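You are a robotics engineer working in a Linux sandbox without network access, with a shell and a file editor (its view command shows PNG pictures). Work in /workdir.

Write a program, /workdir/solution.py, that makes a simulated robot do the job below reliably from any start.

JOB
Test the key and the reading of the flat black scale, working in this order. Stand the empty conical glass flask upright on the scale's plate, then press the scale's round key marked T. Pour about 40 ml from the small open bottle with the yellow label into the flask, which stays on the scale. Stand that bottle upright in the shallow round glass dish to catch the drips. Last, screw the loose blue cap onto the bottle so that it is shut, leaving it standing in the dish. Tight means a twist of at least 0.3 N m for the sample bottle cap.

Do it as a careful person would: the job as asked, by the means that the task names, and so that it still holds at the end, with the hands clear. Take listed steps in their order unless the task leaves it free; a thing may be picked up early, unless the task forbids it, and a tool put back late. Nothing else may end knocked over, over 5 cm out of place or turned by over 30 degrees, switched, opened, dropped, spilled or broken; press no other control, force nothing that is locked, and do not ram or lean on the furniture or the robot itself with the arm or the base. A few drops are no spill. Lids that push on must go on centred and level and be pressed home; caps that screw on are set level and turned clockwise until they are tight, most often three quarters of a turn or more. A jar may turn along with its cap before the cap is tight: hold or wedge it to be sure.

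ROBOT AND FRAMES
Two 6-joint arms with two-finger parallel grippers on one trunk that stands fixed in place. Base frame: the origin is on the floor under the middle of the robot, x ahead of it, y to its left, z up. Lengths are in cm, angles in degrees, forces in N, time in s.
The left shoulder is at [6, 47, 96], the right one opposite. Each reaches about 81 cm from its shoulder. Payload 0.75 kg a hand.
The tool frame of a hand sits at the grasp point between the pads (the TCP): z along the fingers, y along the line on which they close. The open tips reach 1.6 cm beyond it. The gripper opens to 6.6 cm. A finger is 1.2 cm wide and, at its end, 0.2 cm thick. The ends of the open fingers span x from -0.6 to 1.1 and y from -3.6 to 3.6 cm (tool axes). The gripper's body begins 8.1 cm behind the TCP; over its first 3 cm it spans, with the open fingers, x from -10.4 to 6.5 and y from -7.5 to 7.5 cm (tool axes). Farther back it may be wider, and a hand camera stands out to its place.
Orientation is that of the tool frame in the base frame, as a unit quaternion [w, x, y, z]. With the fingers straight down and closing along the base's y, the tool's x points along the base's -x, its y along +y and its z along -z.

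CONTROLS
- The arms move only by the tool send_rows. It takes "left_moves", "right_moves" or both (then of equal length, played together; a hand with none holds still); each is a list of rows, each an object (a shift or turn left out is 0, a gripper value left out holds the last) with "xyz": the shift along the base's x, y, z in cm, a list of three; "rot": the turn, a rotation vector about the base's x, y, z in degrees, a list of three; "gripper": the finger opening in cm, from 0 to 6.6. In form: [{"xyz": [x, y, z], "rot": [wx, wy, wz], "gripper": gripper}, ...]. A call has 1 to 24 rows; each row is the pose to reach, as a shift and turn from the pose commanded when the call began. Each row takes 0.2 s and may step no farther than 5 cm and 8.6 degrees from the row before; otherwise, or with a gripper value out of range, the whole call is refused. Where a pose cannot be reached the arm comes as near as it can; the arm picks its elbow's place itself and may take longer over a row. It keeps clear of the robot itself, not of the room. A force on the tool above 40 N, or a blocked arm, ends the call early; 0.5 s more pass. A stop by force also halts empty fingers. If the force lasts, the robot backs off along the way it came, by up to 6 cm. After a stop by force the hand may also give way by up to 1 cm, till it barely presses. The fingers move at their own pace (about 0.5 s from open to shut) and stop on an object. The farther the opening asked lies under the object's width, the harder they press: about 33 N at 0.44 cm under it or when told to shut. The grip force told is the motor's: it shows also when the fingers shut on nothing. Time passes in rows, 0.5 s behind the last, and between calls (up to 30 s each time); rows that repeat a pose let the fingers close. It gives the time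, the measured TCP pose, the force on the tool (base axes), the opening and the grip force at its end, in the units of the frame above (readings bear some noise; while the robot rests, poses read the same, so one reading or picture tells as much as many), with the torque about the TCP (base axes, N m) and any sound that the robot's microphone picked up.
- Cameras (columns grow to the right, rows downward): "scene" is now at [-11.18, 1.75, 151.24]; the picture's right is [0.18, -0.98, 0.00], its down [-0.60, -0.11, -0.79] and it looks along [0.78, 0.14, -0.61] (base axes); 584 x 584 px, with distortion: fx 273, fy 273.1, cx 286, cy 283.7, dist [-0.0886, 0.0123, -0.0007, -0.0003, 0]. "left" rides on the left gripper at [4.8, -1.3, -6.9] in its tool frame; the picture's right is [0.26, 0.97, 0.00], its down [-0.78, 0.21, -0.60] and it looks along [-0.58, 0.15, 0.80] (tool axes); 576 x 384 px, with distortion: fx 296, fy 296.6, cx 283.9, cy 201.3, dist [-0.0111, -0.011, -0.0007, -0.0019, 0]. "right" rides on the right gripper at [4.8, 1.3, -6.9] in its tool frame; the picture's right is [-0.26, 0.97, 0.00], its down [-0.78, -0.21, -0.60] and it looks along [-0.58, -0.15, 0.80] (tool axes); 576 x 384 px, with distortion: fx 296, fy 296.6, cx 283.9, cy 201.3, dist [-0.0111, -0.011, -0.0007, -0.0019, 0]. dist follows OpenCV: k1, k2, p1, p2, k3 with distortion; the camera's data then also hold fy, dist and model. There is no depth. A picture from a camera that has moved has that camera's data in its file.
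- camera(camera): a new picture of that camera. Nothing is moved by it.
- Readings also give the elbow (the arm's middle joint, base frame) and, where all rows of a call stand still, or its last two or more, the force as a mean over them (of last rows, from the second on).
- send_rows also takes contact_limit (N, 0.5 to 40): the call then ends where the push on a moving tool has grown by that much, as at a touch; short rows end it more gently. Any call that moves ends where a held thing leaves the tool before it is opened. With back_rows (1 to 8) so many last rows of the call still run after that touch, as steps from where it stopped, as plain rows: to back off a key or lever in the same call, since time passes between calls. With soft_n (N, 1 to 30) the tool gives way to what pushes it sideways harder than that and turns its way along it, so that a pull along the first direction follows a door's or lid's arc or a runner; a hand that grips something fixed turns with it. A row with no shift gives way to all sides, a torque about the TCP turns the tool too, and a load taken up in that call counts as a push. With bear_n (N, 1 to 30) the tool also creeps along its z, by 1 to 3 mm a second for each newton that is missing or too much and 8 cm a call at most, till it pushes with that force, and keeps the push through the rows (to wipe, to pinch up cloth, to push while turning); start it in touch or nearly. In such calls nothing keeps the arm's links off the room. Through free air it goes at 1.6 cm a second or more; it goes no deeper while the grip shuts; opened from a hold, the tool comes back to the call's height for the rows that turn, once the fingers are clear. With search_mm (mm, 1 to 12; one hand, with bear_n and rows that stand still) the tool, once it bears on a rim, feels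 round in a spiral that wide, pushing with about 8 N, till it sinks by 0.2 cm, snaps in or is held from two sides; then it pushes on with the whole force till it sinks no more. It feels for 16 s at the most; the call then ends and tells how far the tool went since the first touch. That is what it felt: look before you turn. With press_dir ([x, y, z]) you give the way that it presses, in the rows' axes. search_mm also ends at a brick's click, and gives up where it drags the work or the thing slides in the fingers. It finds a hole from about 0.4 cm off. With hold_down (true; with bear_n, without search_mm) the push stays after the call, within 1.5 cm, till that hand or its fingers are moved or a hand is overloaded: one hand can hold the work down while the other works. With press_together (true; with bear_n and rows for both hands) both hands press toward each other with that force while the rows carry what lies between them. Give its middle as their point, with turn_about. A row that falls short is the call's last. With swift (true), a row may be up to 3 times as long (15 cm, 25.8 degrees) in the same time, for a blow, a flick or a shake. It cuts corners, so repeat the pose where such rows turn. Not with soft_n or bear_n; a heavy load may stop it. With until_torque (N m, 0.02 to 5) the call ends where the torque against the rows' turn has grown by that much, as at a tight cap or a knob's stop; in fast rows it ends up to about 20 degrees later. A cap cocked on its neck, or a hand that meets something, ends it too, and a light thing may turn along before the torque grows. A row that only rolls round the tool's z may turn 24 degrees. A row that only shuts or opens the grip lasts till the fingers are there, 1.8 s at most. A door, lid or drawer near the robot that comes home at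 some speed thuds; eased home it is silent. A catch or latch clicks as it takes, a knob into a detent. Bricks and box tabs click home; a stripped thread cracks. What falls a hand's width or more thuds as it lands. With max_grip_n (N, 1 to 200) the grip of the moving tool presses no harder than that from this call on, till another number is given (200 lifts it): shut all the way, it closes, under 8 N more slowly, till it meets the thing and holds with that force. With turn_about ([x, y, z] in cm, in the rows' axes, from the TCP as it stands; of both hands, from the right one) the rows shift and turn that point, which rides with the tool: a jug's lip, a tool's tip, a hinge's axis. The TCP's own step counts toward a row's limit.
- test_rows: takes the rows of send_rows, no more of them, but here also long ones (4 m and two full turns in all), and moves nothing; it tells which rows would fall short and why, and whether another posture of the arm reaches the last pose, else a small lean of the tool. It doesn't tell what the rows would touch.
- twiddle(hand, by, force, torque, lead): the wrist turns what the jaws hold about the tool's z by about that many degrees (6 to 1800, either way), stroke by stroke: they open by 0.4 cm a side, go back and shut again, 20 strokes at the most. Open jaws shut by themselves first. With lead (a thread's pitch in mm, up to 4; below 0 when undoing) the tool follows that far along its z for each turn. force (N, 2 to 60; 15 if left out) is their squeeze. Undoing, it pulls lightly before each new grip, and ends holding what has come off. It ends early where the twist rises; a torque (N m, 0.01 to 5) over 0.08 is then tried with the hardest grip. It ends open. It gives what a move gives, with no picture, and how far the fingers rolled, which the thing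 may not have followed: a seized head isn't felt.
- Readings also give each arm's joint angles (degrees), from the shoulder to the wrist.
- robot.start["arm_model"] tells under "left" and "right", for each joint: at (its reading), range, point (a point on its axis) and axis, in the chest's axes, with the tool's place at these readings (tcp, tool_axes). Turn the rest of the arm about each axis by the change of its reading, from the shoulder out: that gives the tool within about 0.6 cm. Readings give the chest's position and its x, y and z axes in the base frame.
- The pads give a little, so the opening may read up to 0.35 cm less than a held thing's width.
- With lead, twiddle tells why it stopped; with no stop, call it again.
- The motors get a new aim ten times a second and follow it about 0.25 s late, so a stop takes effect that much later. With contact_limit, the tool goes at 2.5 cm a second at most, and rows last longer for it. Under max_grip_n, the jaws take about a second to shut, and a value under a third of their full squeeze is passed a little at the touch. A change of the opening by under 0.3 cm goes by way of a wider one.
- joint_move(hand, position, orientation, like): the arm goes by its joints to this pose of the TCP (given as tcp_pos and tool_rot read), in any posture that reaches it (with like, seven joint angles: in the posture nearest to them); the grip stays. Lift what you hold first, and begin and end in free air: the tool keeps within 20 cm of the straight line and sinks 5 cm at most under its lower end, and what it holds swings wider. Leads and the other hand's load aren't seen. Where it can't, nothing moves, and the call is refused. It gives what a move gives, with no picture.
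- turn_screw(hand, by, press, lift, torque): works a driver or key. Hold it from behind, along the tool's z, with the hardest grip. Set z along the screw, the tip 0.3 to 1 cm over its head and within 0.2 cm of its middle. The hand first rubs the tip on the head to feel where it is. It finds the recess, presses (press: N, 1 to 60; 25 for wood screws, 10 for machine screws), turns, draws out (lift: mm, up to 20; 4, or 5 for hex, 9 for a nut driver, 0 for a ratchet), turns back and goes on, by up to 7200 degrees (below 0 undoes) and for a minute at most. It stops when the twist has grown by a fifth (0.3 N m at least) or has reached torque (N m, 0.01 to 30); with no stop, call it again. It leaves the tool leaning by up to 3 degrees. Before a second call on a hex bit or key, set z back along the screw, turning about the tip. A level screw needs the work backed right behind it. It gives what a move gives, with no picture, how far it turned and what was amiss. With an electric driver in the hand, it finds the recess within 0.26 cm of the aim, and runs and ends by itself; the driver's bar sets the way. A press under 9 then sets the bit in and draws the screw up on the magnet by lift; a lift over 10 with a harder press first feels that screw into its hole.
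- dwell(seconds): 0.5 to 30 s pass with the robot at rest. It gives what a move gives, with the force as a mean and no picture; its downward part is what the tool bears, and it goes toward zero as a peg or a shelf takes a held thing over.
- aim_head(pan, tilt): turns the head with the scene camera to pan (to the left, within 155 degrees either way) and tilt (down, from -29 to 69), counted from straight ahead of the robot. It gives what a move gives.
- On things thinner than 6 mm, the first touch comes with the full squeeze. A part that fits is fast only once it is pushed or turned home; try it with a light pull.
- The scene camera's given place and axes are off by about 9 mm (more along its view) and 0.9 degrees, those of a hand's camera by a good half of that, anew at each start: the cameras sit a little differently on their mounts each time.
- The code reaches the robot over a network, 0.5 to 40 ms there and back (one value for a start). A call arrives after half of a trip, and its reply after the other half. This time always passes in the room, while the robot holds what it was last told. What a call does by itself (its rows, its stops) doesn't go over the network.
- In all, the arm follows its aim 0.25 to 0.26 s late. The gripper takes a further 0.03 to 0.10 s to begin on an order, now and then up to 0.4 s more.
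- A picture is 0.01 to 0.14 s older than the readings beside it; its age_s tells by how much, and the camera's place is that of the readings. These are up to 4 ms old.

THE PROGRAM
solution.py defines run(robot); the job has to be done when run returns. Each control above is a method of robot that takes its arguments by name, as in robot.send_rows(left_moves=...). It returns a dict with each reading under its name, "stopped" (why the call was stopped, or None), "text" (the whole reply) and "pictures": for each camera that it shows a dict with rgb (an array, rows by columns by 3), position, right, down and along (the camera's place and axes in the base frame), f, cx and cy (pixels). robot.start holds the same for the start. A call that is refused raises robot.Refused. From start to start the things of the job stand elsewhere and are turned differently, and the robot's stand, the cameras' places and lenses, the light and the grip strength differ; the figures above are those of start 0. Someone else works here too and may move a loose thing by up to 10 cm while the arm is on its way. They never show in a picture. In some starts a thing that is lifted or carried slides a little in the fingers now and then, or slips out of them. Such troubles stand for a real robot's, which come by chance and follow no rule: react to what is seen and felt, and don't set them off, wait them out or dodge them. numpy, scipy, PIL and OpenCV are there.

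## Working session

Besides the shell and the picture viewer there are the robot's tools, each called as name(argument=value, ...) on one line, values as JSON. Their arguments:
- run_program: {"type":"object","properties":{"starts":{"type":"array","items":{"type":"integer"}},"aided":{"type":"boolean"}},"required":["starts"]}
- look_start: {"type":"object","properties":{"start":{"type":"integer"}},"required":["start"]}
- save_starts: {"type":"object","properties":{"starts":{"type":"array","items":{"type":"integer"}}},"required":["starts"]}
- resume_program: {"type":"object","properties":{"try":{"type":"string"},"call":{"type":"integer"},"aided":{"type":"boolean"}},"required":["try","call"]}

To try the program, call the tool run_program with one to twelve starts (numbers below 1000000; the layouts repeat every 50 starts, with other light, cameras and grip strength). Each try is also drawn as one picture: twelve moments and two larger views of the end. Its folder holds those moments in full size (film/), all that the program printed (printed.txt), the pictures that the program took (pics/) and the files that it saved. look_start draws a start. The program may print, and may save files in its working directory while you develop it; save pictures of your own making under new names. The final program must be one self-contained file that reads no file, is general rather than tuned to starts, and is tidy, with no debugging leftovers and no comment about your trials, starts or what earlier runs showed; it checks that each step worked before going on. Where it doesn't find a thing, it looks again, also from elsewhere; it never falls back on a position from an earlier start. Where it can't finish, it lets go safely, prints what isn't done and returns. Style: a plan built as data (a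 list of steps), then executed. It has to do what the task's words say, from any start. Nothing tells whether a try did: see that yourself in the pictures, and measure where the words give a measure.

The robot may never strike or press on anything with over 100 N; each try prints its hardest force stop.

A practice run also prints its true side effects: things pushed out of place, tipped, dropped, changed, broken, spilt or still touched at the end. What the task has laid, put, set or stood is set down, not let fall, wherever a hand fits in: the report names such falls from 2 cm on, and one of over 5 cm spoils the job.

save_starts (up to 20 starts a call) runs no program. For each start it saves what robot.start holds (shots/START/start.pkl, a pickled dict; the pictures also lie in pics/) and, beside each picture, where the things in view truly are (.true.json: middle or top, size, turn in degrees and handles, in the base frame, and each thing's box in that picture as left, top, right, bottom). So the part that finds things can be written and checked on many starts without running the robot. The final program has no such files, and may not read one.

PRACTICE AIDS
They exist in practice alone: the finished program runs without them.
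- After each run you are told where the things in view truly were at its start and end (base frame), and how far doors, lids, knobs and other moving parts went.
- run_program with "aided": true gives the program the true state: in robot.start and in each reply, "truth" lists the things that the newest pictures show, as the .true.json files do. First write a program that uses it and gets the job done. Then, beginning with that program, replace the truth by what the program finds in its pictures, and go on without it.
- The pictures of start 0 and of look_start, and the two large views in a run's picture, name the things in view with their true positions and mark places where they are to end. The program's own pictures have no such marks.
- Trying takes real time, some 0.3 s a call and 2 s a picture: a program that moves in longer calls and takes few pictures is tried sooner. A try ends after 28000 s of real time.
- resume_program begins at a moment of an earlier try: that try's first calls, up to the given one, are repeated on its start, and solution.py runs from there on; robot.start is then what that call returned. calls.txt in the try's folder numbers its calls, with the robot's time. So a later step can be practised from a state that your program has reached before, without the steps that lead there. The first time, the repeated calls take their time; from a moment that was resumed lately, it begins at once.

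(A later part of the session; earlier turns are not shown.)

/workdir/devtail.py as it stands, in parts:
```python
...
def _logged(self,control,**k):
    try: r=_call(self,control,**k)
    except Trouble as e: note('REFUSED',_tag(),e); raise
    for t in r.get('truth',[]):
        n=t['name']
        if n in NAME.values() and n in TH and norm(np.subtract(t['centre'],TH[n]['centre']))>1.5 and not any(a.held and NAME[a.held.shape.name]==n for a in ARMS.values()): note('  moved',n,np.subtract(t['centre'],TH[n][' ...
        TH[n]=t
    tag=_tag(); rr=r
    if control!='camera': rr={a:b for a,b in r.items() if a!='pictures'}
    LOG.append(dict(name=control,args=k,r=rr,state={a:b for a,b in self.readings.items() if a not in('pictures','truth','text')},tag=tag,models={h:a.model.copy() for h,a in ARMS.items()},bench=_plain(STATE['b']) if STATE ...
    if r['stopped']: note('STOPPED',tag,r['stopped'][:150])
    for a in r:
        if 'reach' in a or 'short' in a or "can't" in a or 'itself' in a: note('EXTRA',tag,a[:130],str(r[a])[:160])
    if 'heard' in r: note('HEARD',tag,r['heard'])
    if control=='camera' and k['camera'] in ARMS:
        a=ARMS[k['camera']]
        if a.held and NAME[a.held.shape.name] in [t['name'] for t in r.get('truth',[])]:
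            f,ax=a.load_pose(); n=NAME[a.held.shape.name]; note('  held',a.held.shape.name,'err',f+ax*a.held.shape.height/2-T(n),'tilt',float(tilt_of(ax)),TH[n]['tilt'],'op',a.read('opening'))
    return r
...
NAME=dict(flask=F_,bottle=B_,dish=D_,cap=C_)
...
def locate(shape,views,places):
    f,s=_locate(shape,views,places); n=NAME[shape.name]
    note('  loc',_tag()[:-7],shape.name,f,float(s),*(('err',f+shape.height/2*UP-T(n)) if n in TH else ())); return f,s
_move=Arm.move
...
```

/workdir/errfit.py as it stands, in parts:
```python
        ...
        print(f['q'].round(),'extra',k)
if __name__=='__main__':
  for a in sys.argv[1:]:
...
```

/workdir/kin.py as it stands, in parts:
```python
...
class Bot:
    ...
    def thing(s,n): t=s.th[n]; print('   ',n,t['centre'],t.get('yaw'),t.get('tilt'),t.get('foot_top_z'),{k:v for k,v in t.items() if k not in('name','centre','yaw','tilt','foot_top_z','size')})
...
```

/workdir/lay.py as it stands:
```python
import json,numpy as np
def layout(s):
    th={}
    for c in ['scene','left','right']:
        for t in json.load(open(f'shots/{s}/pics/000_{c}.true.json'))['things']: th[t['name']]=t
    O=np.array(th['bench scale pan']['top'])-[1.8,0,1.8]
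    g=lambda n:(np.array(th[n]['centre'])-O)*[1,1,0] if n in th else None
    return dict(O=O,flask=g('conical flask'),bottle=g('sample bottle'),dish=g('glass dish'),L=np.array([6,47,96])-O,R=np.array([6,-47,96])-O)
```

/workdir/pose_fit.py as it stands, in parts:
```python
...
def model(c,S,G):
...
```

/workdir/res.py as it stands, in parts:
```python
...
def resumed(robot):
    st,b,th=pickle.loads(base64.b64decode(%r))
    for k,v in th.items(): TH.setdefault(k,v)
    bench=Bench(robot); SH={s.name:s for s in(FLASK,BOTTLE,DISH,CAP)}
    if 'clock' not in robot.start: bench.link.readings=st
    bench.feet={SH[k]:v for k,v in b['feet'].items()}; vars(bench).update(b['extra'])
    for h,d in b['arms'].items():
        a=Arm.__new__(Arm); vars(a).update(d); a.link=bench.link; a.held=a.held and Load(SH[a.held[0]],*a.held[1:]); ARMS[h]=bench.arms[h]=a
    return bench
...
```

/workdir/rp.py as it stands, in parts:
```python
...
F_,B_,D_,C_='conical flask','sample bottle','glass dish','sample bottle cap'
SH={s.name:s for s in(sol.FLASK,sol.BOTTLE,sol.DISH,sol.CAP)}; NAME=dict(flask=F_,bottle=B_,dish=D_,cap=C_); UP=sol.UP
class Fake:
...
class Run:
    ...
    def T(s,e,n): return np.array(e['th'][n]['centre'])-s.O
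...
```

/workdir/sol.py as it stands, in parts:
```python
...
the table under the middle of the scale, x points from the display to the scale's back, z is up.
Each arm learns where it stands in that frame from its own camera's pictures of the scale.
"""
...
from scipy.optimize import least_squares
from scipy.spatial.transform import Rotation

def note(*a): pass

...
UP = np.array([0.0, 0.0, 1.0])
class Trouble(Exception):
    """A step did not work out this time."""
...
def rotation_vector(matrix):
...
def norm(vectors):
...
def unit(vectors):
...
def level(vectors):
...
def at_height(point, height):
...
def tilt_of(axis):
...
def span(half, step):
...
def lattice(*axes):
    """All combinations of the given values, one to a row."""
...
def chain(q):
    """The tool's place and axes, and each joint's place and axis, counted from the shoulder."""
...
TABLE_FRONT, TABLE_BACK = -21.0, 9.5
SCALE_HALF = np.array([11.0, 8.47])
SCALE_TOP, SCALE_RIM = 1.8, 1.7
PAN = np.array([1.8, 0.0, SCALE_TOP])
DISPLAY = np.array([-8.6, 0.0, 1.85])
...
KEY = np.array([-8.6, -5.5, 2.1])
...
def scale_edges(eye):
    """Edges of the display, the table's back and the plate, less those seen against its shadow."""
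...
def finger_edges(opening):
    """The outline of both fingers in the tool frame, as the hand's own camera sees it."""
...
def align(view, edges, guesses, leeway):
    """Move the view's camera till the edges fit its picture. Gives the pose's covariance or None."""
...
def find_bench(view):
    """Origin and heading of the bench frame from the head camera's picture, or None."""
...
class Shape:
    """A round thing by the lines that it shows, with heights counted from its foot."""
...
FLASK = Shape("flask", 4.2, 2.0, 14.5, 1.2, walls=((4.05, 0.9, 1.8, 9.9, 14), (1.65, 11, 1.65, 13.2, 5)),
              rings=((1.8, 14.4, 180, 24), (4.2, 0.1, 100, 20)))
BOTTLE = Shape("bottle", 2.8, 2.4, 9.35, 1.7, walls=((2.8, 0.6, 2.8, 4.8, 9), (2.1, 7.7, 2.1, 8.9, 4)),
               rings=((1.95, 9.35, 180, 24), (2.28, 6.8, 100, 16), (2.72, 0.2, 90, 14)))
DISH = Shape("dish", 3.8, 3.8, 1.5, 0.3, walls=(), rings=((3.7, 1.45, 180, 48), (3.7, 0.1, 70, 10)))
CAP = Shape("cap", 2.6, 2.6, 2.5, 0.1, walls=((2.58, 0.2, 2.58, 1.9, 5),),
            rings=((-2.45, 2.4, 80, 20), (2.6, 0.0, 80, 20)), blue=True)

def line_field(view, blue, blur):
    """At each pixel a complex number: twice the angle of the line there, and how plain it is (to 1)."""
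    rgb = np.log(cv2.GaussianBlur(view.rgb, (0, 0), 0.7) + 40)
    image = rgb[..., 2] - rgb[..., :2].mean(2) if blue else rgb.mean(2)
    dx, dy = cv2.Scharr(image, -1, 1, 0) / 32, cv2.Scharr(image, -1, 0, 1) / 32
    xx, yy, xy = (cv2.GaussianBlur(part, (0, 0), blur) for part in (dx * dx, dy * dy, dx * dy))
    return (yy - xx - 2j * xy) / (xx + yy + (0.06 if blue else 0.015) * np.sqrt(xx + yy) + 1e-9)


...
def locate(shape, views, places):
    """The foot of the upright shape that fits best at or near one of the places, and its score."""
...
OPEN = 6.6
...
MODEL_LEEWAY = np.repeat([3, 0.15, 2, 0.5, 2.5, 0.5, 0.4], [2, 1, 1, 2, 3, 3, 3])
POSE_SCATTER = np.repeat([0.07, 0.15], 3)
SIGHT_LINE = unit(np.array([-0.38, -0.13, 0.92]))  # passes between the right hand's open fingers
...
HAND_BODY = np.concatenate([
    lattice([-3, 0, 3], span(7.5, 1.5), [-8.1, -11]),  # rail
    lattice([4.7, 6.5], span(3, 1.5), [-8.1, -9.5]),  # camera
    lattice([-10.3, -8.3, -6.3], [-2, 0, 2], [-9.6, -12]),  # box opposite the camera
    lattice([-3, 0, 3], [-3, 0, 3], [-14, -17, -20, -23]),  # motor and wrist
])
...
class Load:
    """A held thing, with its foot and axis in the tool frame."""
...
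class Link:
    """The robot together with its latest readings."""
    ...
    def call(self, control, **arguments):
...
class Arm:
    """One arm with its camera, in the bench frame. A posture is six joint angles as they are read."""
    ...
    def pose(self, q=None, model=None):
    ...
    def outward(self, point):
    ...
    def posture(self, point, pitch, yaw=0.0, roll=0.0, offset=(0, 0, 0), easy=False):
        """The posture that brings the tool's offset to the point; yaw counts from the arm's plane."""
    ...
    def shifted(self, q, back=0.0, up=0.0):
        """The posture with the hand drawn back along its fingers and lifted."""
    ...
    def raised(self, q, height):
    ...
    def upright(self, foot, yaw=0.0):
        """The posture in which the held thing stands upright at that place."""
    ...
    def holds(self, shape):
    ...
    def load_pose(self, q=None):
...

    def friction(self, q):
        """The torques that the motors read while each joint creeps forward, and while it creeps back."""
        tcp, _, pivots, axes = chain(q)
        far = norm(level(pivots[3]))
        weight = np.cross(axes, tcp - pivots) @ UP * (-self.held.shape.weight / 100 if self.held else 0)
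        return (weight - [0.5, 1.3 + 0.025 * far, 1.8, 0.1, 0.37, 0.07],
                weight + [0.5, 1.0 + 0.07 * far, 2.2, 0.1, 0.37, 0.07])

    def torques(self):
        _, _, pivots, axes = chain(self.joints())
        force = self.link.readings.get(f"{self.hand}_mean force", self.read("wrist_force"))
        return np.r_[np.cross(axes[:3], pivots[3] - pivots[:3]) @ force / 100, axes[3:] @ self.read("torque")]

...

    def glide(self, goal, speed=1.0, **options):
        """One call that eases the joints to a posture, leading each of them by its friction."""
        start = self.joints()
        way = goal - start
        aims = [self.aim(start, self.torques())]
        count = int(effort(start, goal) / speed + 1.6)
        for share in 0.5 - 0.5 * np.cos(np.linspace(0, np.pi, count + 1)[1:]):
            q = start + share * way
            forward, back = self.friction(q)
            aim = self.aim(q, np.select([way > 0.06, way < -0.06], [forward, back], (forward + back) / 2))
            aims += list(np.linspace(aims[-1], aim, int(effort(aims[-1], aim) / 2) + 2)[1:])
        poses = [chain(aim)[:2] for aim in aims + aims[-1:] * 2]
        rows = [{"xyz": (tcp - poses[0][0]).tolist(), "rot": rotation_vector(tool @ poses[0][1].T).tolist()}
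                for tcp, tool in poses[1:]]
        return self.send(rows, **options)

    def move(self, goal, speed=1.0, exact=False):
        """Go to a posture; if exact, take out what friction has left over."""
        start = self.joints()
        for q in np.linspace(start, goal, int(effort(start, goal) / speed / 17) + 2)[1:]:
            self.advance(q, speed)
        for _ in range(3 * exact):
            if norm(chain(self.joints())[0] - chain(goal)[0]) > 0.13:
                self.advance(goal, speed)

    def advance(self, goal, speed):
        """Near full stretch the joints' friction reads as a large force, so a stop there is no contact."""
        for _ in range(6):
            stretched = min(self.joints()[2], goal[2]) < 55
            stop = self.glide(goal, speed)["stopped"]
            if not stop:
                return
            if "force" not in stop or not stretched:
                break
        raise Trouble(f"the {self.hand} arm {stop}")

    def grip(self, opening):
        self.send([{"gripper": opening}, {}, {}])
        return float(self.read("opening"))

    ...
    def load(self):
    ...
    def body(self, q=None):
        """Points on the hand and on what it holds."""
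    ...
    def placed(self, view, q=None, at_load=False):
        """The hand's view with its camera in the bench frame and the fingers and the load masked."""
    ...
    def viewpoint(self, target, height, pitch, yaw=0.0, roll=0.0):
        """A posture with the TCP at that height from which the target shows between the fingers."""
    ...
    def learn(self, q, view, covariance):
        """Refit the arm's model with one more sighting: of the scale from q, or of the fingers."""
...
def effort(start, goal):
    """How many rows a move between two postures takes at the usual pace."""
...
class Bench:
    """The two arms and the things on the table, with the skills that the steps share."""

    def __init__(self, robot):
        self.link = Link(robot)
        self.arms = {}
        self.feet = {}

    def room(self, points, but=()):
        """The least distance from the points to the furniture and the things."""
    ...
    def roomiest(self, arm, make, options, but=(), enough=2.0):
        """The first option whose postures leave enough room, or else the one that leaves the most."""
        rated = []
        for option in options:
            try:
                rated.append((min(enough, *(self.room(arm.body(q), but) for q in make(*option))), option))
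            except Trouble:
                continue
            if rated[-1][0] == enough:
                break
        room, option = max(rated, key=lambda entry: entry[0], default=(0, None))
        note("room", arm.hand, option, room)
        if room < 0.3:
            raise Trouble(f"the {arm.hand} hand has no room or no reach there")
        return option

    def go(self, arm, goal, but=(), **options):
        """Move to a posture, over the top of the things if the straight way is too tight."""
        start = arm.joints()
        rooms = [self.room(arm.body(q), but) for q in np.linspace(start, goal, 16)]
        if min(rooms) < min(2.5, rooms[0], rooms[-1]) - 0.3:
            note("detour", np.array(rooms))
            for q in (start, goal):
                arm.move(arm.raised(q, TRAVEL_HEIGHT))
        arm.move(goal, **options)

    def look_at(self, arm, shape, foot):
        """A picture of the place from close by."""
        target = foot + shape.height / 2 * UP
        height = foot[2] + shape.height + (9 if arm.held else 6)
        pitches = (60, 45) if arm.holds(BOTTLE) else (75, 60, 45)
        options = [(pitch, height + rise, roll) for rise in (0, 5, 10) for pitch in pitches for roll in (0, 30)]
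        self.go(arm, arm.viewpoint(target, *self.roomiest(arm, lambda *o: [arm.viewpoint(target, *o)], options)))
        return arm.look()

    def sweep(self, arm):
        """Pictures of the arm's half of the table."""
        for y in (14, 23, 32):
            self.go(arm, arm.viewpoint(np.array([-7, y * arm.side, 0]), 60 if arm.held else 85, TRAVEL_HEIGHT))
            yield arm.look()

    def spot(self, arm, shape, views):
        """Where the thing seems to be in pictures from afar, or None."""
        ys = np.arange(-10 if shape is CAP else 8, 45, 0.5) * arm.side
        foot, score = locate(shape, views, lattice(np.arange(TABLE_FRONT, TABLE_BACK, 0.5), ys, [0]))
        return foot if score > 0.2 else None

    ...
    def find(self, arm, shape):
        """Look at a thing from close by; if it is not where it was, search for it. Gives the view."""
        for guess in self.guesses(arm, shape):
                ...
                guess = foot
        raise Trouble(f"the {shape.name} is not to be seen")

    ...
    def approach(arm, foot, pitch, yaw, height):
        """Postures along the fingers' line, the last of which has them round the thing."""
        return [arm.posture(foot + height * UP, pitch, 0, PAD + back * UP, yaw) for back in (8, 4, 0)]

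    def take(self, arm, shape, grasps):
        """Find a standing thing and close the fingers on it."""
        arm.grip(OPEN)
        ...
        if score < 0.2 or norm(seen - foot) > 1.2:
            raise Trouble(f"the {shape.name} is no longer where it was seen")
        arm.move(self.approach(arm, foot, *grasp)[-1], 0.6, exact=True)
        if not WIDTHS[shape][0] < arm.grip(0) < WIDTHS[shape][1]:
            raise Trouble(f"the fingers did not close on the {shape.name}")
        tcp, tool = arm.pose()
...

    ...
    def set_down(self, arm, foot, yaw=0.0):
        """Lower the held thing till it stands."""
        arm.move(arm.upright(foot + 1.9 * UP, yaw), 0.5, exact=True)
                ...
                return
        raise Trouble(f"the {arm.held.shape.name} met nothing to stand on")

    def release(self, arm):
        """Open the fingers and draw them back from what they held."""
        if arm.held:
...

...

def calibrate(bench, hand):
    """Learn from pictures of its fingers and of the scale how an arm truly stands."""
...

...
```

```bash
cd /workdir && python3 - <<'E'
import re
p='src/e_arm.py'; s=open(p).read()
a=s.index('    def friction(self, q):'); b=s.index('    def torques(self):')
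s=s[:a]+'''    def friction(self, q, drive):
        """The torques that the motors read as the joints creep forward (drive 1) or back (-1)."""
        tcp, _, pivots, axes = chain(q)
        far = norm(level(pivots[3]))
        weight = np.cross(axes, tcp - pivots) @ UP * (-self.held.shape.weight / 100 if self.held else 0)
        return weight + [0, 0.0225 * far - 0.15, 0.2, 0, 0, 0] + drive * [0.5, 1.15 + 0.0475 * far, 2, 0.1, 0.37, 0.07]

'''+s[b:]
a=s.index('    def glide(self'); b=s.index('    def grip(self')
s=s[:a]+'''    def glide(self, goal, speed=1.0, **options):
        """One call that eases the joints to a posture, leading each of them by its friction."""
        start = self.joints()
        drive = np.sign(goal - start) * (abs(goal - start) > 0.06)
        if goal[2] < STRETCHED:
            drive[1:3] += 0.5 * drive[2:0:-1] * (drive[1:3] == 0)
        aims = [self.aim(start, self.torques())]
        count = int(effort(start, goal) / speed + 1.6)
        for share in 0.5 - 0.5 * np.cos(np.linspace(0, np.pi, count + 1)[1:]):
            q = start + share * (goal - start)
            aim = self.aim(q, self.friction(q, drive))
            aims += list(np.linspace(aims[-1], aim, int(effort(aims[-1], aim) / 2) + 2)[1:])
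        poses = [chain(aim)[:2] for aim in aims + aims[-1:] * 2]
        rows = [{"xyz": (tcp - poses[0][0]).tolist(), "rot": rotation_vector(tool @ poses[0][1].T).tolist()}
                for tcp, tool in poses[1:]]
        return self.send(rows, **options)

    def move(self, goal, speed=1.0, exact=False):
        """Go to a posture; if exact, take out what friction has left over."""
        start = self.joints()
        stages = list(np.linspace(0, 1, int(effort(start, goal) / speed / 17) + 2)[1:])
        stages += [(bend - start[2]) / (goal[2] - start[2]) for bend in range(STRETCHED + 2, 30, -7)
                   if min(start[2], goal[2]) + 3 < bend < max(start[2], goal[2]) - 1]
        for share in sorted(stages):
            self.advance(start + share * (goal - start), speed)
        for _ in range(3 * exact):
            if norm(chain(self.joints())[0] - chain(goal)[0]) > 0.13:
                self.advance(goal, speed)

    def advance(self, goal, speed):
        """Near full stretch, shoulder and elbow take turns: their joint friction would read as a collision."""
        way = goal - self.joints()
        in_turns = min(goal[2], goal[2] - way[2]) < STRETCHED and way[1] * way[2] < -0.004
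        for resting in 1 + np.argsort(-way[1:3]) if in_turns else [None]:
            stop = self.glide(np.where(np.arange(6) == resting, self.joints(), goal), speed)["stopped"]
            if stop:
                raise Trouble(f"the {self.hand} arm {stop}")

'''+s[b:]
s=s.replace('''POSE_SCATTER = np.repeat''','''STRETCHED = 56  # the elbow's reading below which the arm is near full stretch
POSE_SCATTER = np.repeat''')
open(p,'w').write(s)
p='src/d_things.py'; s=open(p).read()
a=s.index('CAP = Shape'); b=s.index('def line_field')
s=s[:a]+'''

def with_cap(name, radius, weight, z):
    """A thing that is known by the blue cap, whose lower edge is z above its foot."""
    return Shape(name, radius, 2.6, z + 2.5, weight, walls=((2.58, z + 0.2, 2.58, z + 1.9, 5),),
                 rings=((-2.45, z + 2.4, 80, 20), (2.6, z, 80, 20)), blue=True)


CAP_LOOSE, CAP_TIGHT = 7.85, 7.25
CAP = with_cap("cap", 2.6, 0.1, 0.0)
COVERED = with_cap("covered bottle", 2.8, 0.0, CAP_LOOSE)
SHUT = with_cap("shut bottle", 2.8, 0.0, CAP_TIGHT)


'''+s[b:]
open(p,'w').write(s)
p='src/a_head.py'; s=open(p).read()
s=s.replace('from scipy.spatial.transform','from scipy.spatial.distance import cdist\nfrom scipy.spatial.transform').replace('def note(*a)','def note(*a,**k)')
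open(p,'w').write(s)
E
cat > src/f_skills.py <<'E'

# ---------------------------------------------------------------- handling

PAD = np.array([0.2, 0.0, 0.6])  # the middle between the pads, in the tool frame
TIP = np.array([0.3, 0.0, 1.6])
TRAVEL_HEIGHT = 22.0
HOOD_POST, HOOD_FLOOR = np.array([1.5, 41.0]), 14.0  # corner of the post, front of the things in the hood
DISH_FLOOR = 0.4
# Pitch and yaw of the hand, and the height at which it grips, in the order of preference.
GRASPS = {
    FLASK: list(product((42, 52), (0, 25, -25), (12.0,))),
    BOTTLE: [(pitch, yaw, 3.0) for pitch in (30, 35, 40) for yaw in (-24, 24, -40, 40)],
    CAP: list(product((90, 80, 70, 60, 50), (0, 30, -30, 60, -60, 90, -90), (1.45,))),
}
WIDTHS = {FLASK: (2.6, 4.6), CAP: (4.6, 5.4), BOTTLE: (5.0, 5.9), COVERED: (5.0, 5.9), SHUT: (5.0, 5.9)}


def around(foot, reach):
    return foot + lattice(span(reach, 0.5), span(reach, 0.5), [0])


class Bench:
    """The two arms and the things on the table, with the skills that the steps share."""

    def __init__(self, robot):
        self.link = Link(robot)
        self.arms = {}
        self.feet = {}

    def room(self, arm, q, but=()):
        """The least distance from the hand in a posture to the furniture, the things and the other hand."""
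        points = arm.body(q)
        gaps = [np.maximum((abs(points[:, :2]) - SCALE_HALF).max(1), points[:, 2] - SCALE_TOP),
                np.maximum(HOOD_FLOOR - points[:, 0], points[:, 2] - TRAVEL_HEIGHT),
                (HOOD_POST - points[:, :2]).max(1)]
        gaps += [shape.gaps(foot, points) for shape, foot in self.feet.items()
                 if shape not in but and not arm.holds(shape)]
        gaps += [cdist(points, other.body()).min(1) - 1 for other in self.arms.values() if other is not arm]
        return np.min(gaps)

    def roomiest(self, arm, make, options, but=(), enough=2.0):
        """The first option whose postures leave enough room and reach, or else the one that leaves most."""
        rated = []
        for option in options:
            try:
                spare = [min(self.room(arm, q, but), (q[2] - 38) / 8) for q in make(*option)]
            except Trouble:
                continue
            rated.append((min(spare), option))
            if min(spare) >= enough:
                break
        room, option = max(rated, key=lambda entry: entry[0], default=(0, None))
        note("room", arm.hand, option, room)
        if room < 0.3:
            raise Trouble(f"the {arm.hand} hand has no room or no reach there")
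        return option

    def go(self, arm, goal, but=(), **options):
        """Move to a posture, over the top of the things if the straight way is too tight."""
        start = arm.joints()
        rooms = [self.room(arm, q, but) for q in np.linspace(start, goal, 16)]
        if min(rooms) < min(2.5, rooms[0], rooms[-1]) - 0.3:
            note("detour", np.array(rooms))
            for q in (start, goal):
                arm.move(arm.raised(q, TRAVEL_HEIGHT), options.get("speed", 1.0))
        arm.move(goal, **options)

    def park(self, arm):
        self.go(arm, arm.posture(np.array([-14, 32 * arm.side, TRAVEL_HEIGHT]), 70, easy=True))

    def look_at(self, arm, shape, foot):
        """A picture of the place from close by."""
        target = foot + shape.height / 2 * UP
        height = foot[2] + shape.height + (9 if arm.held else 6)
        pitches = (60, 45) if arm.holds(BOTTLE) else (75, 60, 45)
        options = product(height + np.array([0, 5, 10]), pitches, (0,), (0, 30))
        self.go(arm, arm.viewpoint(target, *self.roomiest(arm, lambda *o: [arm.viewpoint(target, *o)], options)))
        return arm.look()

    def sweep(self, arm):
        """Pictures of the arm's half of the table."""
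        for y in (14, 23, 32):
            self.go(arm, arm.viewpoint(np.array([-7, y * arm.side, 0]), TRAVEL_HEIGHT, 60 if arm.held else 85))
            yield arm.look()

    def spot(self, arm, shape, views):
        """Where the thing seems to be in pictures from afar, or None."""
        ys = np.arange(-10 if shape is CAP else 8, 45, 0.5) * arm.side
        foot, score = locate(shape, views, lattice(np.arange(TABLE_FRONT, TABLE_BACK, 0.5), ys, [0]))
        return foot if score > 0.17 else None

    def guesses(self, arm, shape):
        yield self.feet.get(shape)
        for view in self.sweep(arm):
            yield self.spot(arm, shape, [view])

    def find(self, arm, shape):
        """Look at a thing from close by; if it is not where it was, search for it. Gives the view."""
        for guess in self.guesses(arm, shape):
            for _ in range(0 if guess is None else 3):
                view = self.look_at(arm, shape, guess)
                foot, score = locate(shape, [view], around(guess, 12))
                if norm(foot - guess) < 2 and score > 0.3:
                    self.feet[shape] = foot
                    return view
                if norm(foot - guess) < 2 or score < 0.2:
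                    break
                guess = foot
        raise Trouble(f"the {shape.name} is not to be seen")

    @staticmethod
    def approach(arm, foot, pitch, yaw, height):
        """Postures along the fingers' line, the last of which has them round the thing."""
        final = arm.posture(foot + height * UP, pitch, yaw, offset=PAD)
        return [arm.shifted(final, back) for back in ((5, 0) if pitch > 55 else (8, 4, 0))]

    def take(self, arm, shape, grasps, enough=2.0):
        """Find a standing thing and close the fingers on it."""
        arm.grip(OPEN)
        above = self.find(arm, shape)
        foot = self.feet[shape]
        grasp = self.roomiest(arm, lambda *o: self.approach(arm, foot, *o), grasps, self.stack(foot), enough)
        self.go(arm, self.approach(arm, foot, *grasp)[0])
        near = arm.look()
        seen, score = locate(shape, [near], around(foot, 3))
        if score < 0.2 or norm(seen - foot) > 1.5:
            raise Trouble(f"the {shape.name} is no longer where it was seen")
        foot = self.feet[shape] = locate(shape, [above, near], around(foot, 1))[0]
        *way, final = self.approach(arm, foot, *grasp)[1:]
        for q in way:
            arm.move(q, 0.6)
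        arm.move(final, 0.6, exact=True)
        if not WIDTHS[shape][0] < arm.grip(0) < WIDTHS[shape][1]:
            raise Trouble(f"the fingers did not close on the {shape.name}")
        tcp, tool = arm.pose()
        arm.held = Load(shape, (foot - tcp) @ tool * [1, 0, 1], unit(tool[2] * [1, 0, 1]))

    def stack(self, foot):
        """The things that stand at a place, in or on one another."""
        return [shape for shape, other in self.feet.items() if norm(level(other - foot)) < 2]

    def pick(self, arm, shape):
        if not arm.holds(shape):
            self.take(arm, shape, GRASPS[shape], 1.2)
            arm.look(True)
            arm.move(arm.shifted(arm.joints(), up=3.5), 0.5)
            arm.look(True)

    def set_down(self, arm, foot, yaw=0.0):
        """Lower the held thing till it stands."""
        arm.move(arm.upright(foot + 1.9 * UP, yaw), 0.5, exact=True)
        arm.look(True)
        for depth in (0.6, 1.2, 1.8):
            goal = arm.upright(foot - depth * UP, yaw)
            arm.move(goal, 0.4)
            note("down", depth, arm.pose()[0] - arm.pose(goal)[0], arm.torques())
            if arm.pose()[0][2] - arm.pose(goal)[0][2] > 0.4:
                arm.look(True)
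                return
        raise Trouble(f"the {arm.held.shape.name} met nothing to stand on")

    def release(self, arm):
        """Open the fingers and draw them back from what they held."""
        if arm.held:
            self.feet[arm.held.shape] = arm.load_pose()[0]
        arm.held = None
        arm.glide(arm.joints())
        arm.grip(OPEN)
        q = arm.joints()
        for back in (5,) if arm.pose()[1][2, 2] < -0.82 else (4, 8):
            arm.move(arm.shifted(q, back), 0.6)
E
cat > src/g_steps.py <<'E'

# ---------------------------------------------------------------- steps

# The hand's height, pitch, yaw and roll for the right arm's pictures of the scale.
SCALE_VIEWS = [(21, 85, 0, 0), (21, 75, 0, 80), (21, 75, 0, -80), (22, 55, 0, -60), (25, 25, -24, -160), (21, 58, 0, 0)]


def calibrate(bench, hand):
    """Learn from pictures of its fingers and of the scale how an arm truly stands."""
    frame = find_bench(bench.link.view("scene"))
    if frame is None:
        raise Trouble("the scale is not to be seen")
    arm = bench.arms[hand] = Arm(bench.link, hand, *frame)
    shots = []
    for height, pitch, yaw, roll in SCALE_VIEWS:
        arm.move(arm.viewpoint(np.array([-5, 0, SCALE_TOP]), height, pitch, -arm.side * yaw, -arm.side * roll))
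        shots.append((arm.joints(), bench.link.view(hand)))
    fingers = copy(shots[0][1])
    fingers.grey = np.sort([view.grey for _, view in shots], 0)[-2:].mean(0)
    fingers.place, fingers.axes = arm.mount
    shifts = span(1.4, 0.2)
    arm.learn(None, fingers, align(fingers, finger_edges(float(arm.read("opening"))),
                                   lattice(shifts, shifts, shifts, [0], [0], [0]), np.repeat([0.5, 0.4], 3)))
    for rough in (True, False):
        for index, (q, view) in enumerate(shots):
            view = arm.placed(view, q)
            shifts = span(rough * (4 if len(arm.sightings) > 1 else 7), 0.5)
            guesses = lattice(shifts, shifts, [0], [0], [0], span(6 * rough, 3))
            leeway = np.repeat([2.0, 4.0] if rough else [0.4, 0.8], 3)
            arm.learn(q, view, align(view, scale_edges(view.place), guesses, leeway))
    note("sightings", len(arm.sightings), arm.model - arm.nominal)
    if len(arm.sightings) < 5:
        raise Trouble(f"the {hand} camera does not show the scale clearly")


def survey(bench, hand, shapes):
    arm = bench.arms[hand]
    views = list(bench.sweep(arm))
    for shape in shapes:
        foot = bench.spot(arm, shape, views)
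        if foot is None:
            bench.find(arm, shape)
        else:
            bench.feet[shape] = foot


def stand_flask(bench):
    left, right = bench.arms["left"], bench.arms["right"]
    bench.pick(left, FLASK)
    spot = PAN - np.clip(norm(level(PAN - right.model[:3])) - 68, 0, 3.6) * right.outward(PAN)
    bench.go(left, left.upright(spot + 1.8 * UP), speed=0.6)
    bench.set_down(left, spot)
    bench.release(left)
    bench.feet[FLASK] = spot
    bench.find(left, FLASK)


def watch(bench):
    left = bench.arms["left"]
    bench.go(left, left.viewpoint(DISPLAY, 20, 70))
    return left.look()


def press_key(bench):
    right = bench.arms["right"]
    watch(bench)
    bench.find(right, FLASK)
    right.grip(0)

    def over_key(pitch, roll, heights=(6, 3, 0)):
        return [right.posture(KEY + height * UP, pitch, 0, roll, TIP) for height in heights]

    lean = bench.roomiest(right, lambda *lean: over_key(*lean, (7, 4, 2)),
                          product((65, 75, 55, 45), (0, 45, -45, 90, -90)))
    for q in over_key(*lean, (7, 1)):
        bench.go(right, q, exact=True)
    for q in over_key(*lean, np.arange(0, -2.5, -0.4)):
        reply = right.glide(q, 0.5)
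        note("key", right.pose()[0] + right.pose()[1] @ TIP - KEY)
        if "click" in reply.get("heard", ""):
            break
    right.move(over_key(*lean, (7,))[0])
    right.move(right.raised(right.joints(), TRAVEL_HEIGHT))
    watch(bench)


def lip_of(foot, axis):
    return foot + BOTTLE.height * axis + 1.85 * unit(axis * axis[2] - UP)


def pouring(arm, mouth, tilt, start, joints):
    """The posture that tilts the bottle with its lip over the mouth, changing only the given joints."""
    def misfit(angles):
        q = start.copy()
        q[joints] = angles
        foot, axis = arm.load_pose(q)
        aim = mouth + np.interp(tilt, [60, 70, 81], [LIP + 0.8, LIP + 0.3, LIP]) * UP - BACK * unit(level(axis))
        return np.r_[lip_of(foot, axis) - aim, tilt_of(axis) - tilt,
                     0.3 * (chain(q)[1] - chain(start)[1])[:, 2], 0.03 * min(0, q[2] - 40), 0.1 * min(0, q[4] - 17)]

    q = start.copy()
    q[joints] = least_squares(misfit, start[joints]).x
    return q

LIP, BACK = 1.2, 0.3

def pour(bench):
    right = bench.arms["right"]
    bench.pick(right, BOTTLE)
    mouth = bench.feet[FLASK] + FLASK.height * UP
    ready = pouring(right, mouth, 76, right.posture(mouth, 14, -22, -80, easy=True), list(range(6)))
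    aside = ready + [-7, 0, 0, 0, 0, 35]
    note("ready", ready)
    right.move(right.raised(right.joints(), 15), 0.6)
    right.move(aside, 0.6, exact=True)
    right.look(True)

    def tip(tilt, speed):
        right.move(pouring(right, mouth, tilt, right.joints(), [0, 3, 4, 5]), speed)
        right.look(True)
        note("tip", tilt, right.joints())

    right.move(pouring(right, mouth, 62, right.joints() + [7, 0, 0, 0, 0, 0], [0, 3, 4, 5]) - [3, 0, 0, 0, 0, 0], 0.5)
    tip(63, 0.3)
    tip(66, 0.3)
    for tilt in (76, 81):
        tip(tilt, 0.5)
        for _ in range(4):
            bench.arms["left"].look()
            bench.link.call("dwell", seconds=0.5)
    tip(64, 1)
    right.move(aside, 0.6)
    bench.arms["left"].look()


def stand_bottle(bench):
    right = bench.arms["right"]
    bench.find(right, DISH)
    spot = at_height(bench.feet[DISH], DISH_FLOOR)
    yaw, = bench.roomiest(right, lambda yaw: [right.upright(spot + up * UP, yaw) for up in (3.5, 0)],
                          product((-24, 24, -40, 40)), [DISH], 1.2)
    bench.go(right, right.upright(spot + 3.5 * UP, yaw), speed=0.6)
    bench.set_down(right, spot, yaw)
    bench.release(right)
    bench.feet[BOTTLE] = spot
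    locate(DISH, [bench.find(right, BOTTLE)], around(level(spot), 3))


def lay_cap(bench):
    right = bench.arms["right"]
    bench.park(bench.arms["left"])
    bench.pick(right, CAP)
    bench.find(right, BOTTLE)
    spot = bench.feet[BOTTLE] + CAP_LOOSE * UP
    bench.go(right, right.upright(spot + 3.5 * UP), speed=0.6)
    bench.set_down(right, spot)
    bench.release(right)
    del bench.feet[CAP]
    bench.feet[COVERED] = bench.feet.pop(BOTTLE)
    bench.find(right, COVERED)


STEADYING = [(15, yaw, 4.4) for yaw in (20, -20, 32)]


def shared_spot(bench):
    """The nearest place for the bottle where the left hand can hold it and the right one turn its cap."""
    left, right = bench.arms["left"], bench.arms["right"]
    foot = bench.feet[COVERED]
    spots = foot + lattice(span(24, 1), span(24, 1), [0])
    ways = np.linspace(foot, spots, 10)[1:, :, :2]
    spots = spots[(norm(level(spots - left.model[:3])) < 76) & (norm(level(spots - right.model[:3])) < 52)
                  & (spots[:, 0] >= min(foot[0], TABLE_FRONT + 5))
                  & (norm(np.maximum(abs(ways) - SCALE_HALF, 0)) > DISH.radius + 1).all(0)]
    for spot in spots[np.argsort(norm(spots - foot))][:60]:
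        try:
            bench.roomiest(left, lambda *o: bench.approach(left, spot, *o)[-1:], STEADYING, bench.stack(foot))
            return spot
        except Trouble:
            continue
    raise Trouble("there is no place for the dish that both hands reach")


def slide(bench, shape, spot):
    """Push the dish along the table by the bottle that stands in it."""
    right = bench.arms["right"]
    bench.take(right, shape, [(40, -24, 3.6)])
    start = right.load_pose()[0]
    for foot in np.linspace(start, at_height(spot, start[2]), int(norm(spot - start) / 4) + 2)[1:]:
        right.move(right.upright(foot - 0.1 * UP, -24), 0.4)
        right.look(True)
    bench.release(right)
    bench.feet[shape], bench.feet[DISH] = spot, level(spot)
    locate(DISH, [bench.find(right, shape)], around(level(spot), 3))


def bring_near(bench):
    bench.dish_home = bench.feet[DISH]
    bench.park(bench.arms["right"])
    spot = shared_spot(bench)
    note("spot", spot - bench.feet[COVERED])
    if norm(spot - bench.feet[COVERED]) > 0.5:
        slide(bench, COVERED, spot)
        bench.park(bench.arms["right"])


def tighten(bench):
    left, right = bench.arms["left"], bench.arms["right"]
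    bench.take(left, COVERED, STEADYING, 1.0)
    left.look(True)


def run(robot):
    bench = Bench(robot)
    for step, *arguments in [(calibrate, "right"), (survey, "right", (BOTTLE, DISH, CAP)), (calibrate, "left"),
                             (survey, "left", (FLASK,)), (stand_flask,), (press_key,), (pour,), (stand_bottle,), (lay_cap,),
                             (bring_near,), (tighten,)]:
        for attempt in range(3):
            note("STEP", step.__name__)
            try:
                step(bench, *arguments)
                break
            except Trouble as trouble:
                note("TROUBLE", trouble)
                if "no longer" not in str(trouble) or attempt == 2:
                    raise
E
python3 - <<'E'
p='/workdir/devtail.py'; s=open(p).read()
s=s.replace("NAME=dict(flask=F_,bottle=B_,dish=D_,cap=C_)","NAME={'flask':F_,'bottle':B_,'dish':D_,'cap':C_,'covered bottle':C_,'shut bottle':C_}\ndef MID(s): return s.height-1.25 if s.blue else s.height/2")
s=s.replace("f+ax*a.held.shape.height/2-T(n)","f+ax*MID(a.held.shape)-T(n)").replace("f+shape.height/2*UP-T(n)","f+MID(shape)*UP-T(n)").replace("(FLASK,BOTTLE,DISH,CAP)","(FLASK,BOTTLE,DISH,CAP,COVERED,SHUT)")
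open(p,'w').write(s)
p='/workdir/res.py'; s=open(p).read(); open(p,'w').write(s.replace("(FLASK,BOTTLE,DISH,CAP)","(FLASK,BOTTLE,DISH,CAP,COVERED,SHUT)"))
p='/workdir/rp.py'; s=open(p).read(); open(p,'w').write(s.replace("sol.DISH,sol.CAP)}; NAME=dict(flask=F_,bottle=B_,dish=D_,cap=C_)","sol.DISH,sol.CAP,sol.COVERED,sol.SHUT)}; NAME={'flask':F_,'bottle':B_,'dish':D_,'cap':C_,'covered bottle':C_,'shut bottle':C_}"))
E
./build.sh devtail.py
cat > dry.py <<'E'
"""kinematic dry run over the seen layouts: perfect arm, perfect sight"""
from rp import *
from lay import layout
import sol,traceback
from sol import *
start=pickle.load(open('shots/0/start.pkl','rb'))
def dry(s,seed=0,verbose=False):
    l=layout(s); rng=np.random.default_rng(seed*100+s); out=[]; S=dict(n=0,rows=0,minroom=(9,),q3=99,q5=99,low=(9,))
    rb=Fake(); rb.start=dict(start); rb.camera=lambda camera:dict(pictures=start['pictures']); rb.dwell=lambda seconds:{}
    b=Bench(rb); sol.note=lambda *a,**k: out.append(' '.join('%.1f'%x if isinstance(x,float) else str(x) for x in a)) if a[0] in('ready','spot','TROUBLE') or a[0]=='room' and 0<a[3]<1.1 else None
    class A(Arm):
        q=None; op=6.6; floor=None
        def joints(s): return Arm.joints(s) if s.q is None else s.q.copy()
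        def read(s,n): return s.op if n=='opening' else Arm.read(s,n)
        def grip(s,o):
            s.op=o
            if o==0:
                p=s.pose()[0]
                for sh,f in b.feet.items():
                    if sh is not DISH and norm(level(f-p))<2 and p[2]<f[2]+sh.height+.5: s.op=3.2 if sh is FLASK else 5.2
            return s.op
        def look(s,at_load=False): return None
        def send(s,rows,**k): return dict(stopped=None)
        def glide(s,goal,speed=1,**k):
            Arm.glide(s,goal,speed); S['n']+=1; tag=[f.name for f in traceback.extract_stack() if f.filename.endswith('sol.py')]
            for q in np.linspace(s.joints(),goal,6):
                S['q3']=min(S['q3'],q[2]); S['q5']=min(S['q5'],q[4]); S['low']=min(S['low'],(round(s.body(q)[:len(HAND_BODY),2].min(),1),tag[0]))
                if 'go' in tag or tag[0] in('calibrate','pour') and tag[1]=='move': S['minroom']=min(S['minroom'],(round(b.room(s,q),1),*tag[:2]))
                if s.holds(BOTTLE) and 'tip' not in tag and tilt_of(s.load_pose(q)[1])>64.5: out.append('TILT'+str(tag))
            s.q=np.array(goal,float); return dict(stopped=None,heard='click')
    for h in('left','right'):
        a=b.arms[h]=A(b.link,h,l['O'],0); a.model[3:9]+=rng.normal(0,[.7,.3,.3,2,2,2])*(seed>0)
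        for height,pitch,yaw,roll in SCALE_VIEWS: a.move(a.viewpoint(np.array([-5,0,SCALE_TOP]),height,pitch,-a.side*yaw,-a.side*roll))
        list(b.sweep(a))
    b.feet={FLASK:l['flask'],BOTTLE:l['bottle'],DISH:l['dish'],CAP:np.array([-16.5,-5,0])}
    if l['flask'] is None or l['bottle'] is None: return print(s,'n/a')
    sol.locate=lambda shape,views,places:(places.mean(0),.5)
    def sd(arm,foot,yaw=0.):
        arm.upright(foot-1.2*UP,yaw)
        for up in(1.9,0): arm.move(arm.upright(foot+up*UP,yaw))
    b.set_down=sd
    try:
        for st in(stand_flask,press_key,pour,stand_bottle,lay_cap,bring_near,tighten): st(b)
    except Exception as e: out.append('FAIL '+'/'.join(f.name for f in traceback.extract_tb(e.__traceback__)[1:])+' '+str(e))
    print(s,'n',S['n'],'q3 %.0f q5 %.0f'%(S['q3'],S['q5']),*S['minroom'],'low',*S['low'],'|',' | '.join(out).replace('np.float64',''))
if __name__=='__main__':
    from multiprocessing import Pool
    seed=int(sys.argv[2]) if len(sys.argv)>2 else 0
    with Pool(8) as p: p.starmap(dry,[(s,seed) for s in eval(f'np.r_[{sys.argv[1]}]')])
E
nproc; time python3 dry.py 0:40 | sort -n | cut -c1-330
```

```text
2
2 n 106 q3 53 q5 17 -0.2 pour move low 1.0 tighten | ready [ 45.5   32.53  67.1  -71.74  17.    -6.74] | spot [0. 0. 0.]
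3 n 101 q3 52 q5 17 -3.5 pour move low 1.0 tighten | ready [ 52.05  26.42  77.78 -88.92  17.    11.55] | spot [0. 0. 0.]
4 n 101 q3 60 q5 17 -2.4 pour move low 1.0 tighten | ready [ 45.85  25.34  79.65 -92.08  17.    14.88] | spot [0. 0. 0.]
5 n 115 q3 62 q5 17 -1.5 pour move low 1.0 tighten | ready [ 51.03  33.66  65.15 -68.96  17.    -9.7 ] | spot [-1.  0.  0.]
6 n 100 q3 56 q5 17 -1.5 pour move low 1.0 tighten | ready [ 51.03  33.66  65.15 -68.96  17.    -9.7 ] | spot [0. 0. 0.]
7 n 108 q3 51 q5 17 -2.8 pour move low 1.0 tighten | ready [ 48.57  31.61  68.7  -74.12  17.    -4.21] | spot [0. 0. 0.]
8 n 102 q3 65 q5 17 -2.8 pour move low 1.0 tighten | ready [  48.92   19.17   89.94 -108.54   17.     31.97] | spot [0. 0. 0.]
9 n 114 q3 50 q5 17 -2.4 pour move low 1.0 tighten | ready [ 45.85  25.34  79.65 -92.08  17.    14.88] | spot [-2.  2.  0.]
10 n 104 q3 56 q5 17 -3.5 pour move low 1.0 tighten | ready [ 52.05  26.42  77.78 -88.92  17.    11.55] | spot [0. 0. 0.]
11 n 100 q3 65 q5 17 -2.8 pour move low 1.0 tighten | ready [ 48.57  31.61  68.7  -74.12  17.    -4.21] | spot [0. 0. 0.]
12 n 35 q3 65 q5 25 3.6 stand_flask pick low 9 | FAIL stand_flask/upright/posture/solve a place is out of the left arm's reach
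13 n 115 q3 50 q5 17 -2.4 pour move low 1.0 tighten | ready [ 45.85  25.34  79.65 -92.08  17.    14.88] | spot [-3.  6.  0.]
14 n 101 q3 60 q5 17 -2.4 pour move low 1.0 tighten | ready [ 45.85  25.34  79.65 -92.08  17.    14.88] | spot [0. 0. 0.]
15 n 35 q3 65 q5 22 3.7 stand_flask pick low 9 | FAIL stand_flask/upright/posture/solve a place is out of the left arm's reach
18 n 104 q3 56 q5 17 -3.5 pour move low 1.0 tighten | ready [ 52.05  26.42  77.78 -88.92  17.    11.55] | spot [0. 0. 0.]
19 n 35 q3 65 q5 22 3.7 stand_flask pick low 9 | FAIL stand_flask/upright/posture/solve a place is out of the left arm's reach
20 n 103 q3 53 q5 17 -0.2 pour move low 1.0 tighten | ready [ 45.5   32.53  67.1  -71.74  17.    -6.74] | spot [0. 0. 0.]
21 n 111 q3 51 q5 17 -2.0 pour move low 1.0 tighten | ready [  45.14   12.66   99.77 -121.65   17.     45.05] | spot [-1.  3.  0.]
22 n 120 q3 50 q5 17 -0.3 pour move low 1.0 tighten | ready [ 45.5   32.53  67.1  -71.74  17.    -6.74] | spot [-3.  5.  0.]
23 n 104 q3 56 q5 17 -3.5 pour move low 1.0 tighten | ready [ 52.05  26.42  77.78 -88.92  17.    11.55] | spot [0. 0. 0.]
24 n 116 q3 51 q5 17 -3.5 pour move low 1.0 tighten | ready [ 52.05  26.42  77.78 -88.92  17.    11.55] | spot [0. 4. 0.]
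25 n 106 q3 55 q5 17 -2.0 pour move low 1.0 tighten | ready [  45.14   12.66   99.77 -121.65   17.     45.05] | spot [0. 0. 0.]
26 n 106 q3 55 q5 17 -3.3 pour move low 1.0 tighten | ready [ 54.39  31.61  68.7  -74.12  17.    -4.21] | spot [0. 0. 0.]
27 n 144 q3 39 q5 17 -0.2 pour move low 1.0 tighten | ready [ 45.5   32.53  67.1  -71.74  17.    -6.74] | spot [-8.  5.  0.]
28 n 103 q3 56 q5 17 -3.5 pour move low 1.0 tighten | ready [ 52.05  26.42  77.78 -88.92  17.    11.55] | spot [0. 0. 0.]
29 n 115 q3 51 q5 17 -2.8 pour move low 1.0 tighten | ready [ 48.57  31.61  68.7  -74.12  17.    -4.21] | spot [-3.  4.  0.]
30 n 118 q3 50 q5 17 -2.4 pour move low 1.0 tighten | ready [  45.41   13.7    98.25 -119.61   17.     42.36] | spot [-1.  4.  0.]
31 n 120 q3 50 q5 17 -0.2 pour move low 1.0 tighten | ready [ 45.5   32.53  67.1  -71.74  17.    -6.74] | spot [0. 2. 0.]
32 n 103 q3 53 q5 17 -0.2 pour move low 1.0 tighten | ready [ 45.5   32.53  67.1  -71.74  17.    -6.74] | spot [0. 0. 0.]
33 n 105 q3 55 q5 17 -3.3 pour move low 1.0 tighten | room right (65, -45) 0.8 | ready [ 54.39  31.61  68.7  -74.12  17.    -4.21] | spot [0. 0. 0.]
36 n 103 q3 53 q5 17 -0.4 pour move low 1.0 tighten | ready [ 45.5   32.53  67.1  -71.74  17.    -6.74] | spot [0. 0. 0.]
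37 n 35 q3 65 q5 30 4.0 stand_flask pick low 9 | FAIL stand_flask/upright/posture/solve a place is out of the left arm's reach
real	0m27.510s
user	0m45.857s
sys	0m0.297s
```

```bash
cd /workdir && python3 - <<'E'
from lay import *
n=np.linalg.norm
D={}
for s in range(40):
    l=layout(s); P=np.array([1.8,0]); D.setdefault(tuple((l['O'][:2]+P).round(1).tolist()),[]).append(s); 
for k in sorted(D):
    l=layout(D[k][0]); print(k,'L%.0f R%.0f'%(n(P-l['L'][:2]),n(P-l['R'][:2])),D[k],'flaskL',[round(n((layout(s)['flask']-l['L'])[:2])) for s in D[k]],'botR',[round(n((layout(s)['bottle']-l['R'])[:2])) for s in D[k]])
E
```

```text
(45.8, -5.0) L65 R58 [21, 25, 30] flaskL [41, 44, 44] botR [52, 46, 51]
(45.8, 0.0) L62 R62 [8] flaskL [50] botR [47]
(45.8, 5.0) L58 R65 [3, 10, 18, 23, 24, 28] flaskL [41, 45, 43, 39, 41, 45] botR [50, 53, 53, 46, 56, 58]
(45.8, 10.0) L54 R70 [17, 26, 33] flaskL [43, 41, 46] botR [51, 53, 52]
(50.8, -10.0) L72 R58 [1, 35] flaskL [45, 52] botR [48, 51]
(50.8, 0.0) L65 R65 [4, 9, 13, 14, 34, 38] flaskL [43, 47, 41, 40, 39, 40] botR [50, 56, 53, 49, 48, 48]
(50.8, 5.0) L61 R69 [7, 11, 29, 39] flaskL [47, 52, 47, 39] botR [56, 58, 53, 60]
(50.8, 10.0) L58 R72 [5, 6] flaskL [48, 44] botR [60, 56]
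(55.8, -5.0) L72 R65 [16, 19] flaskL [56, 48] botR [52, 59]
(55.8, 5.0) L65 R72 [0, 2, 20, 22, 27, 31, 32, 36] flaskL [45, 43, 53, 55, 47, 43, 56, 55] botR [50, 57, 60, 60, 55, 57, 55, 62]
(60.8, 0.0) L72 R72 [12, 15] flaskL [54, 49] botR [59, 54]
(65.8, 5.0) L73 R79 [37] flaskL [61] botR [68]
```

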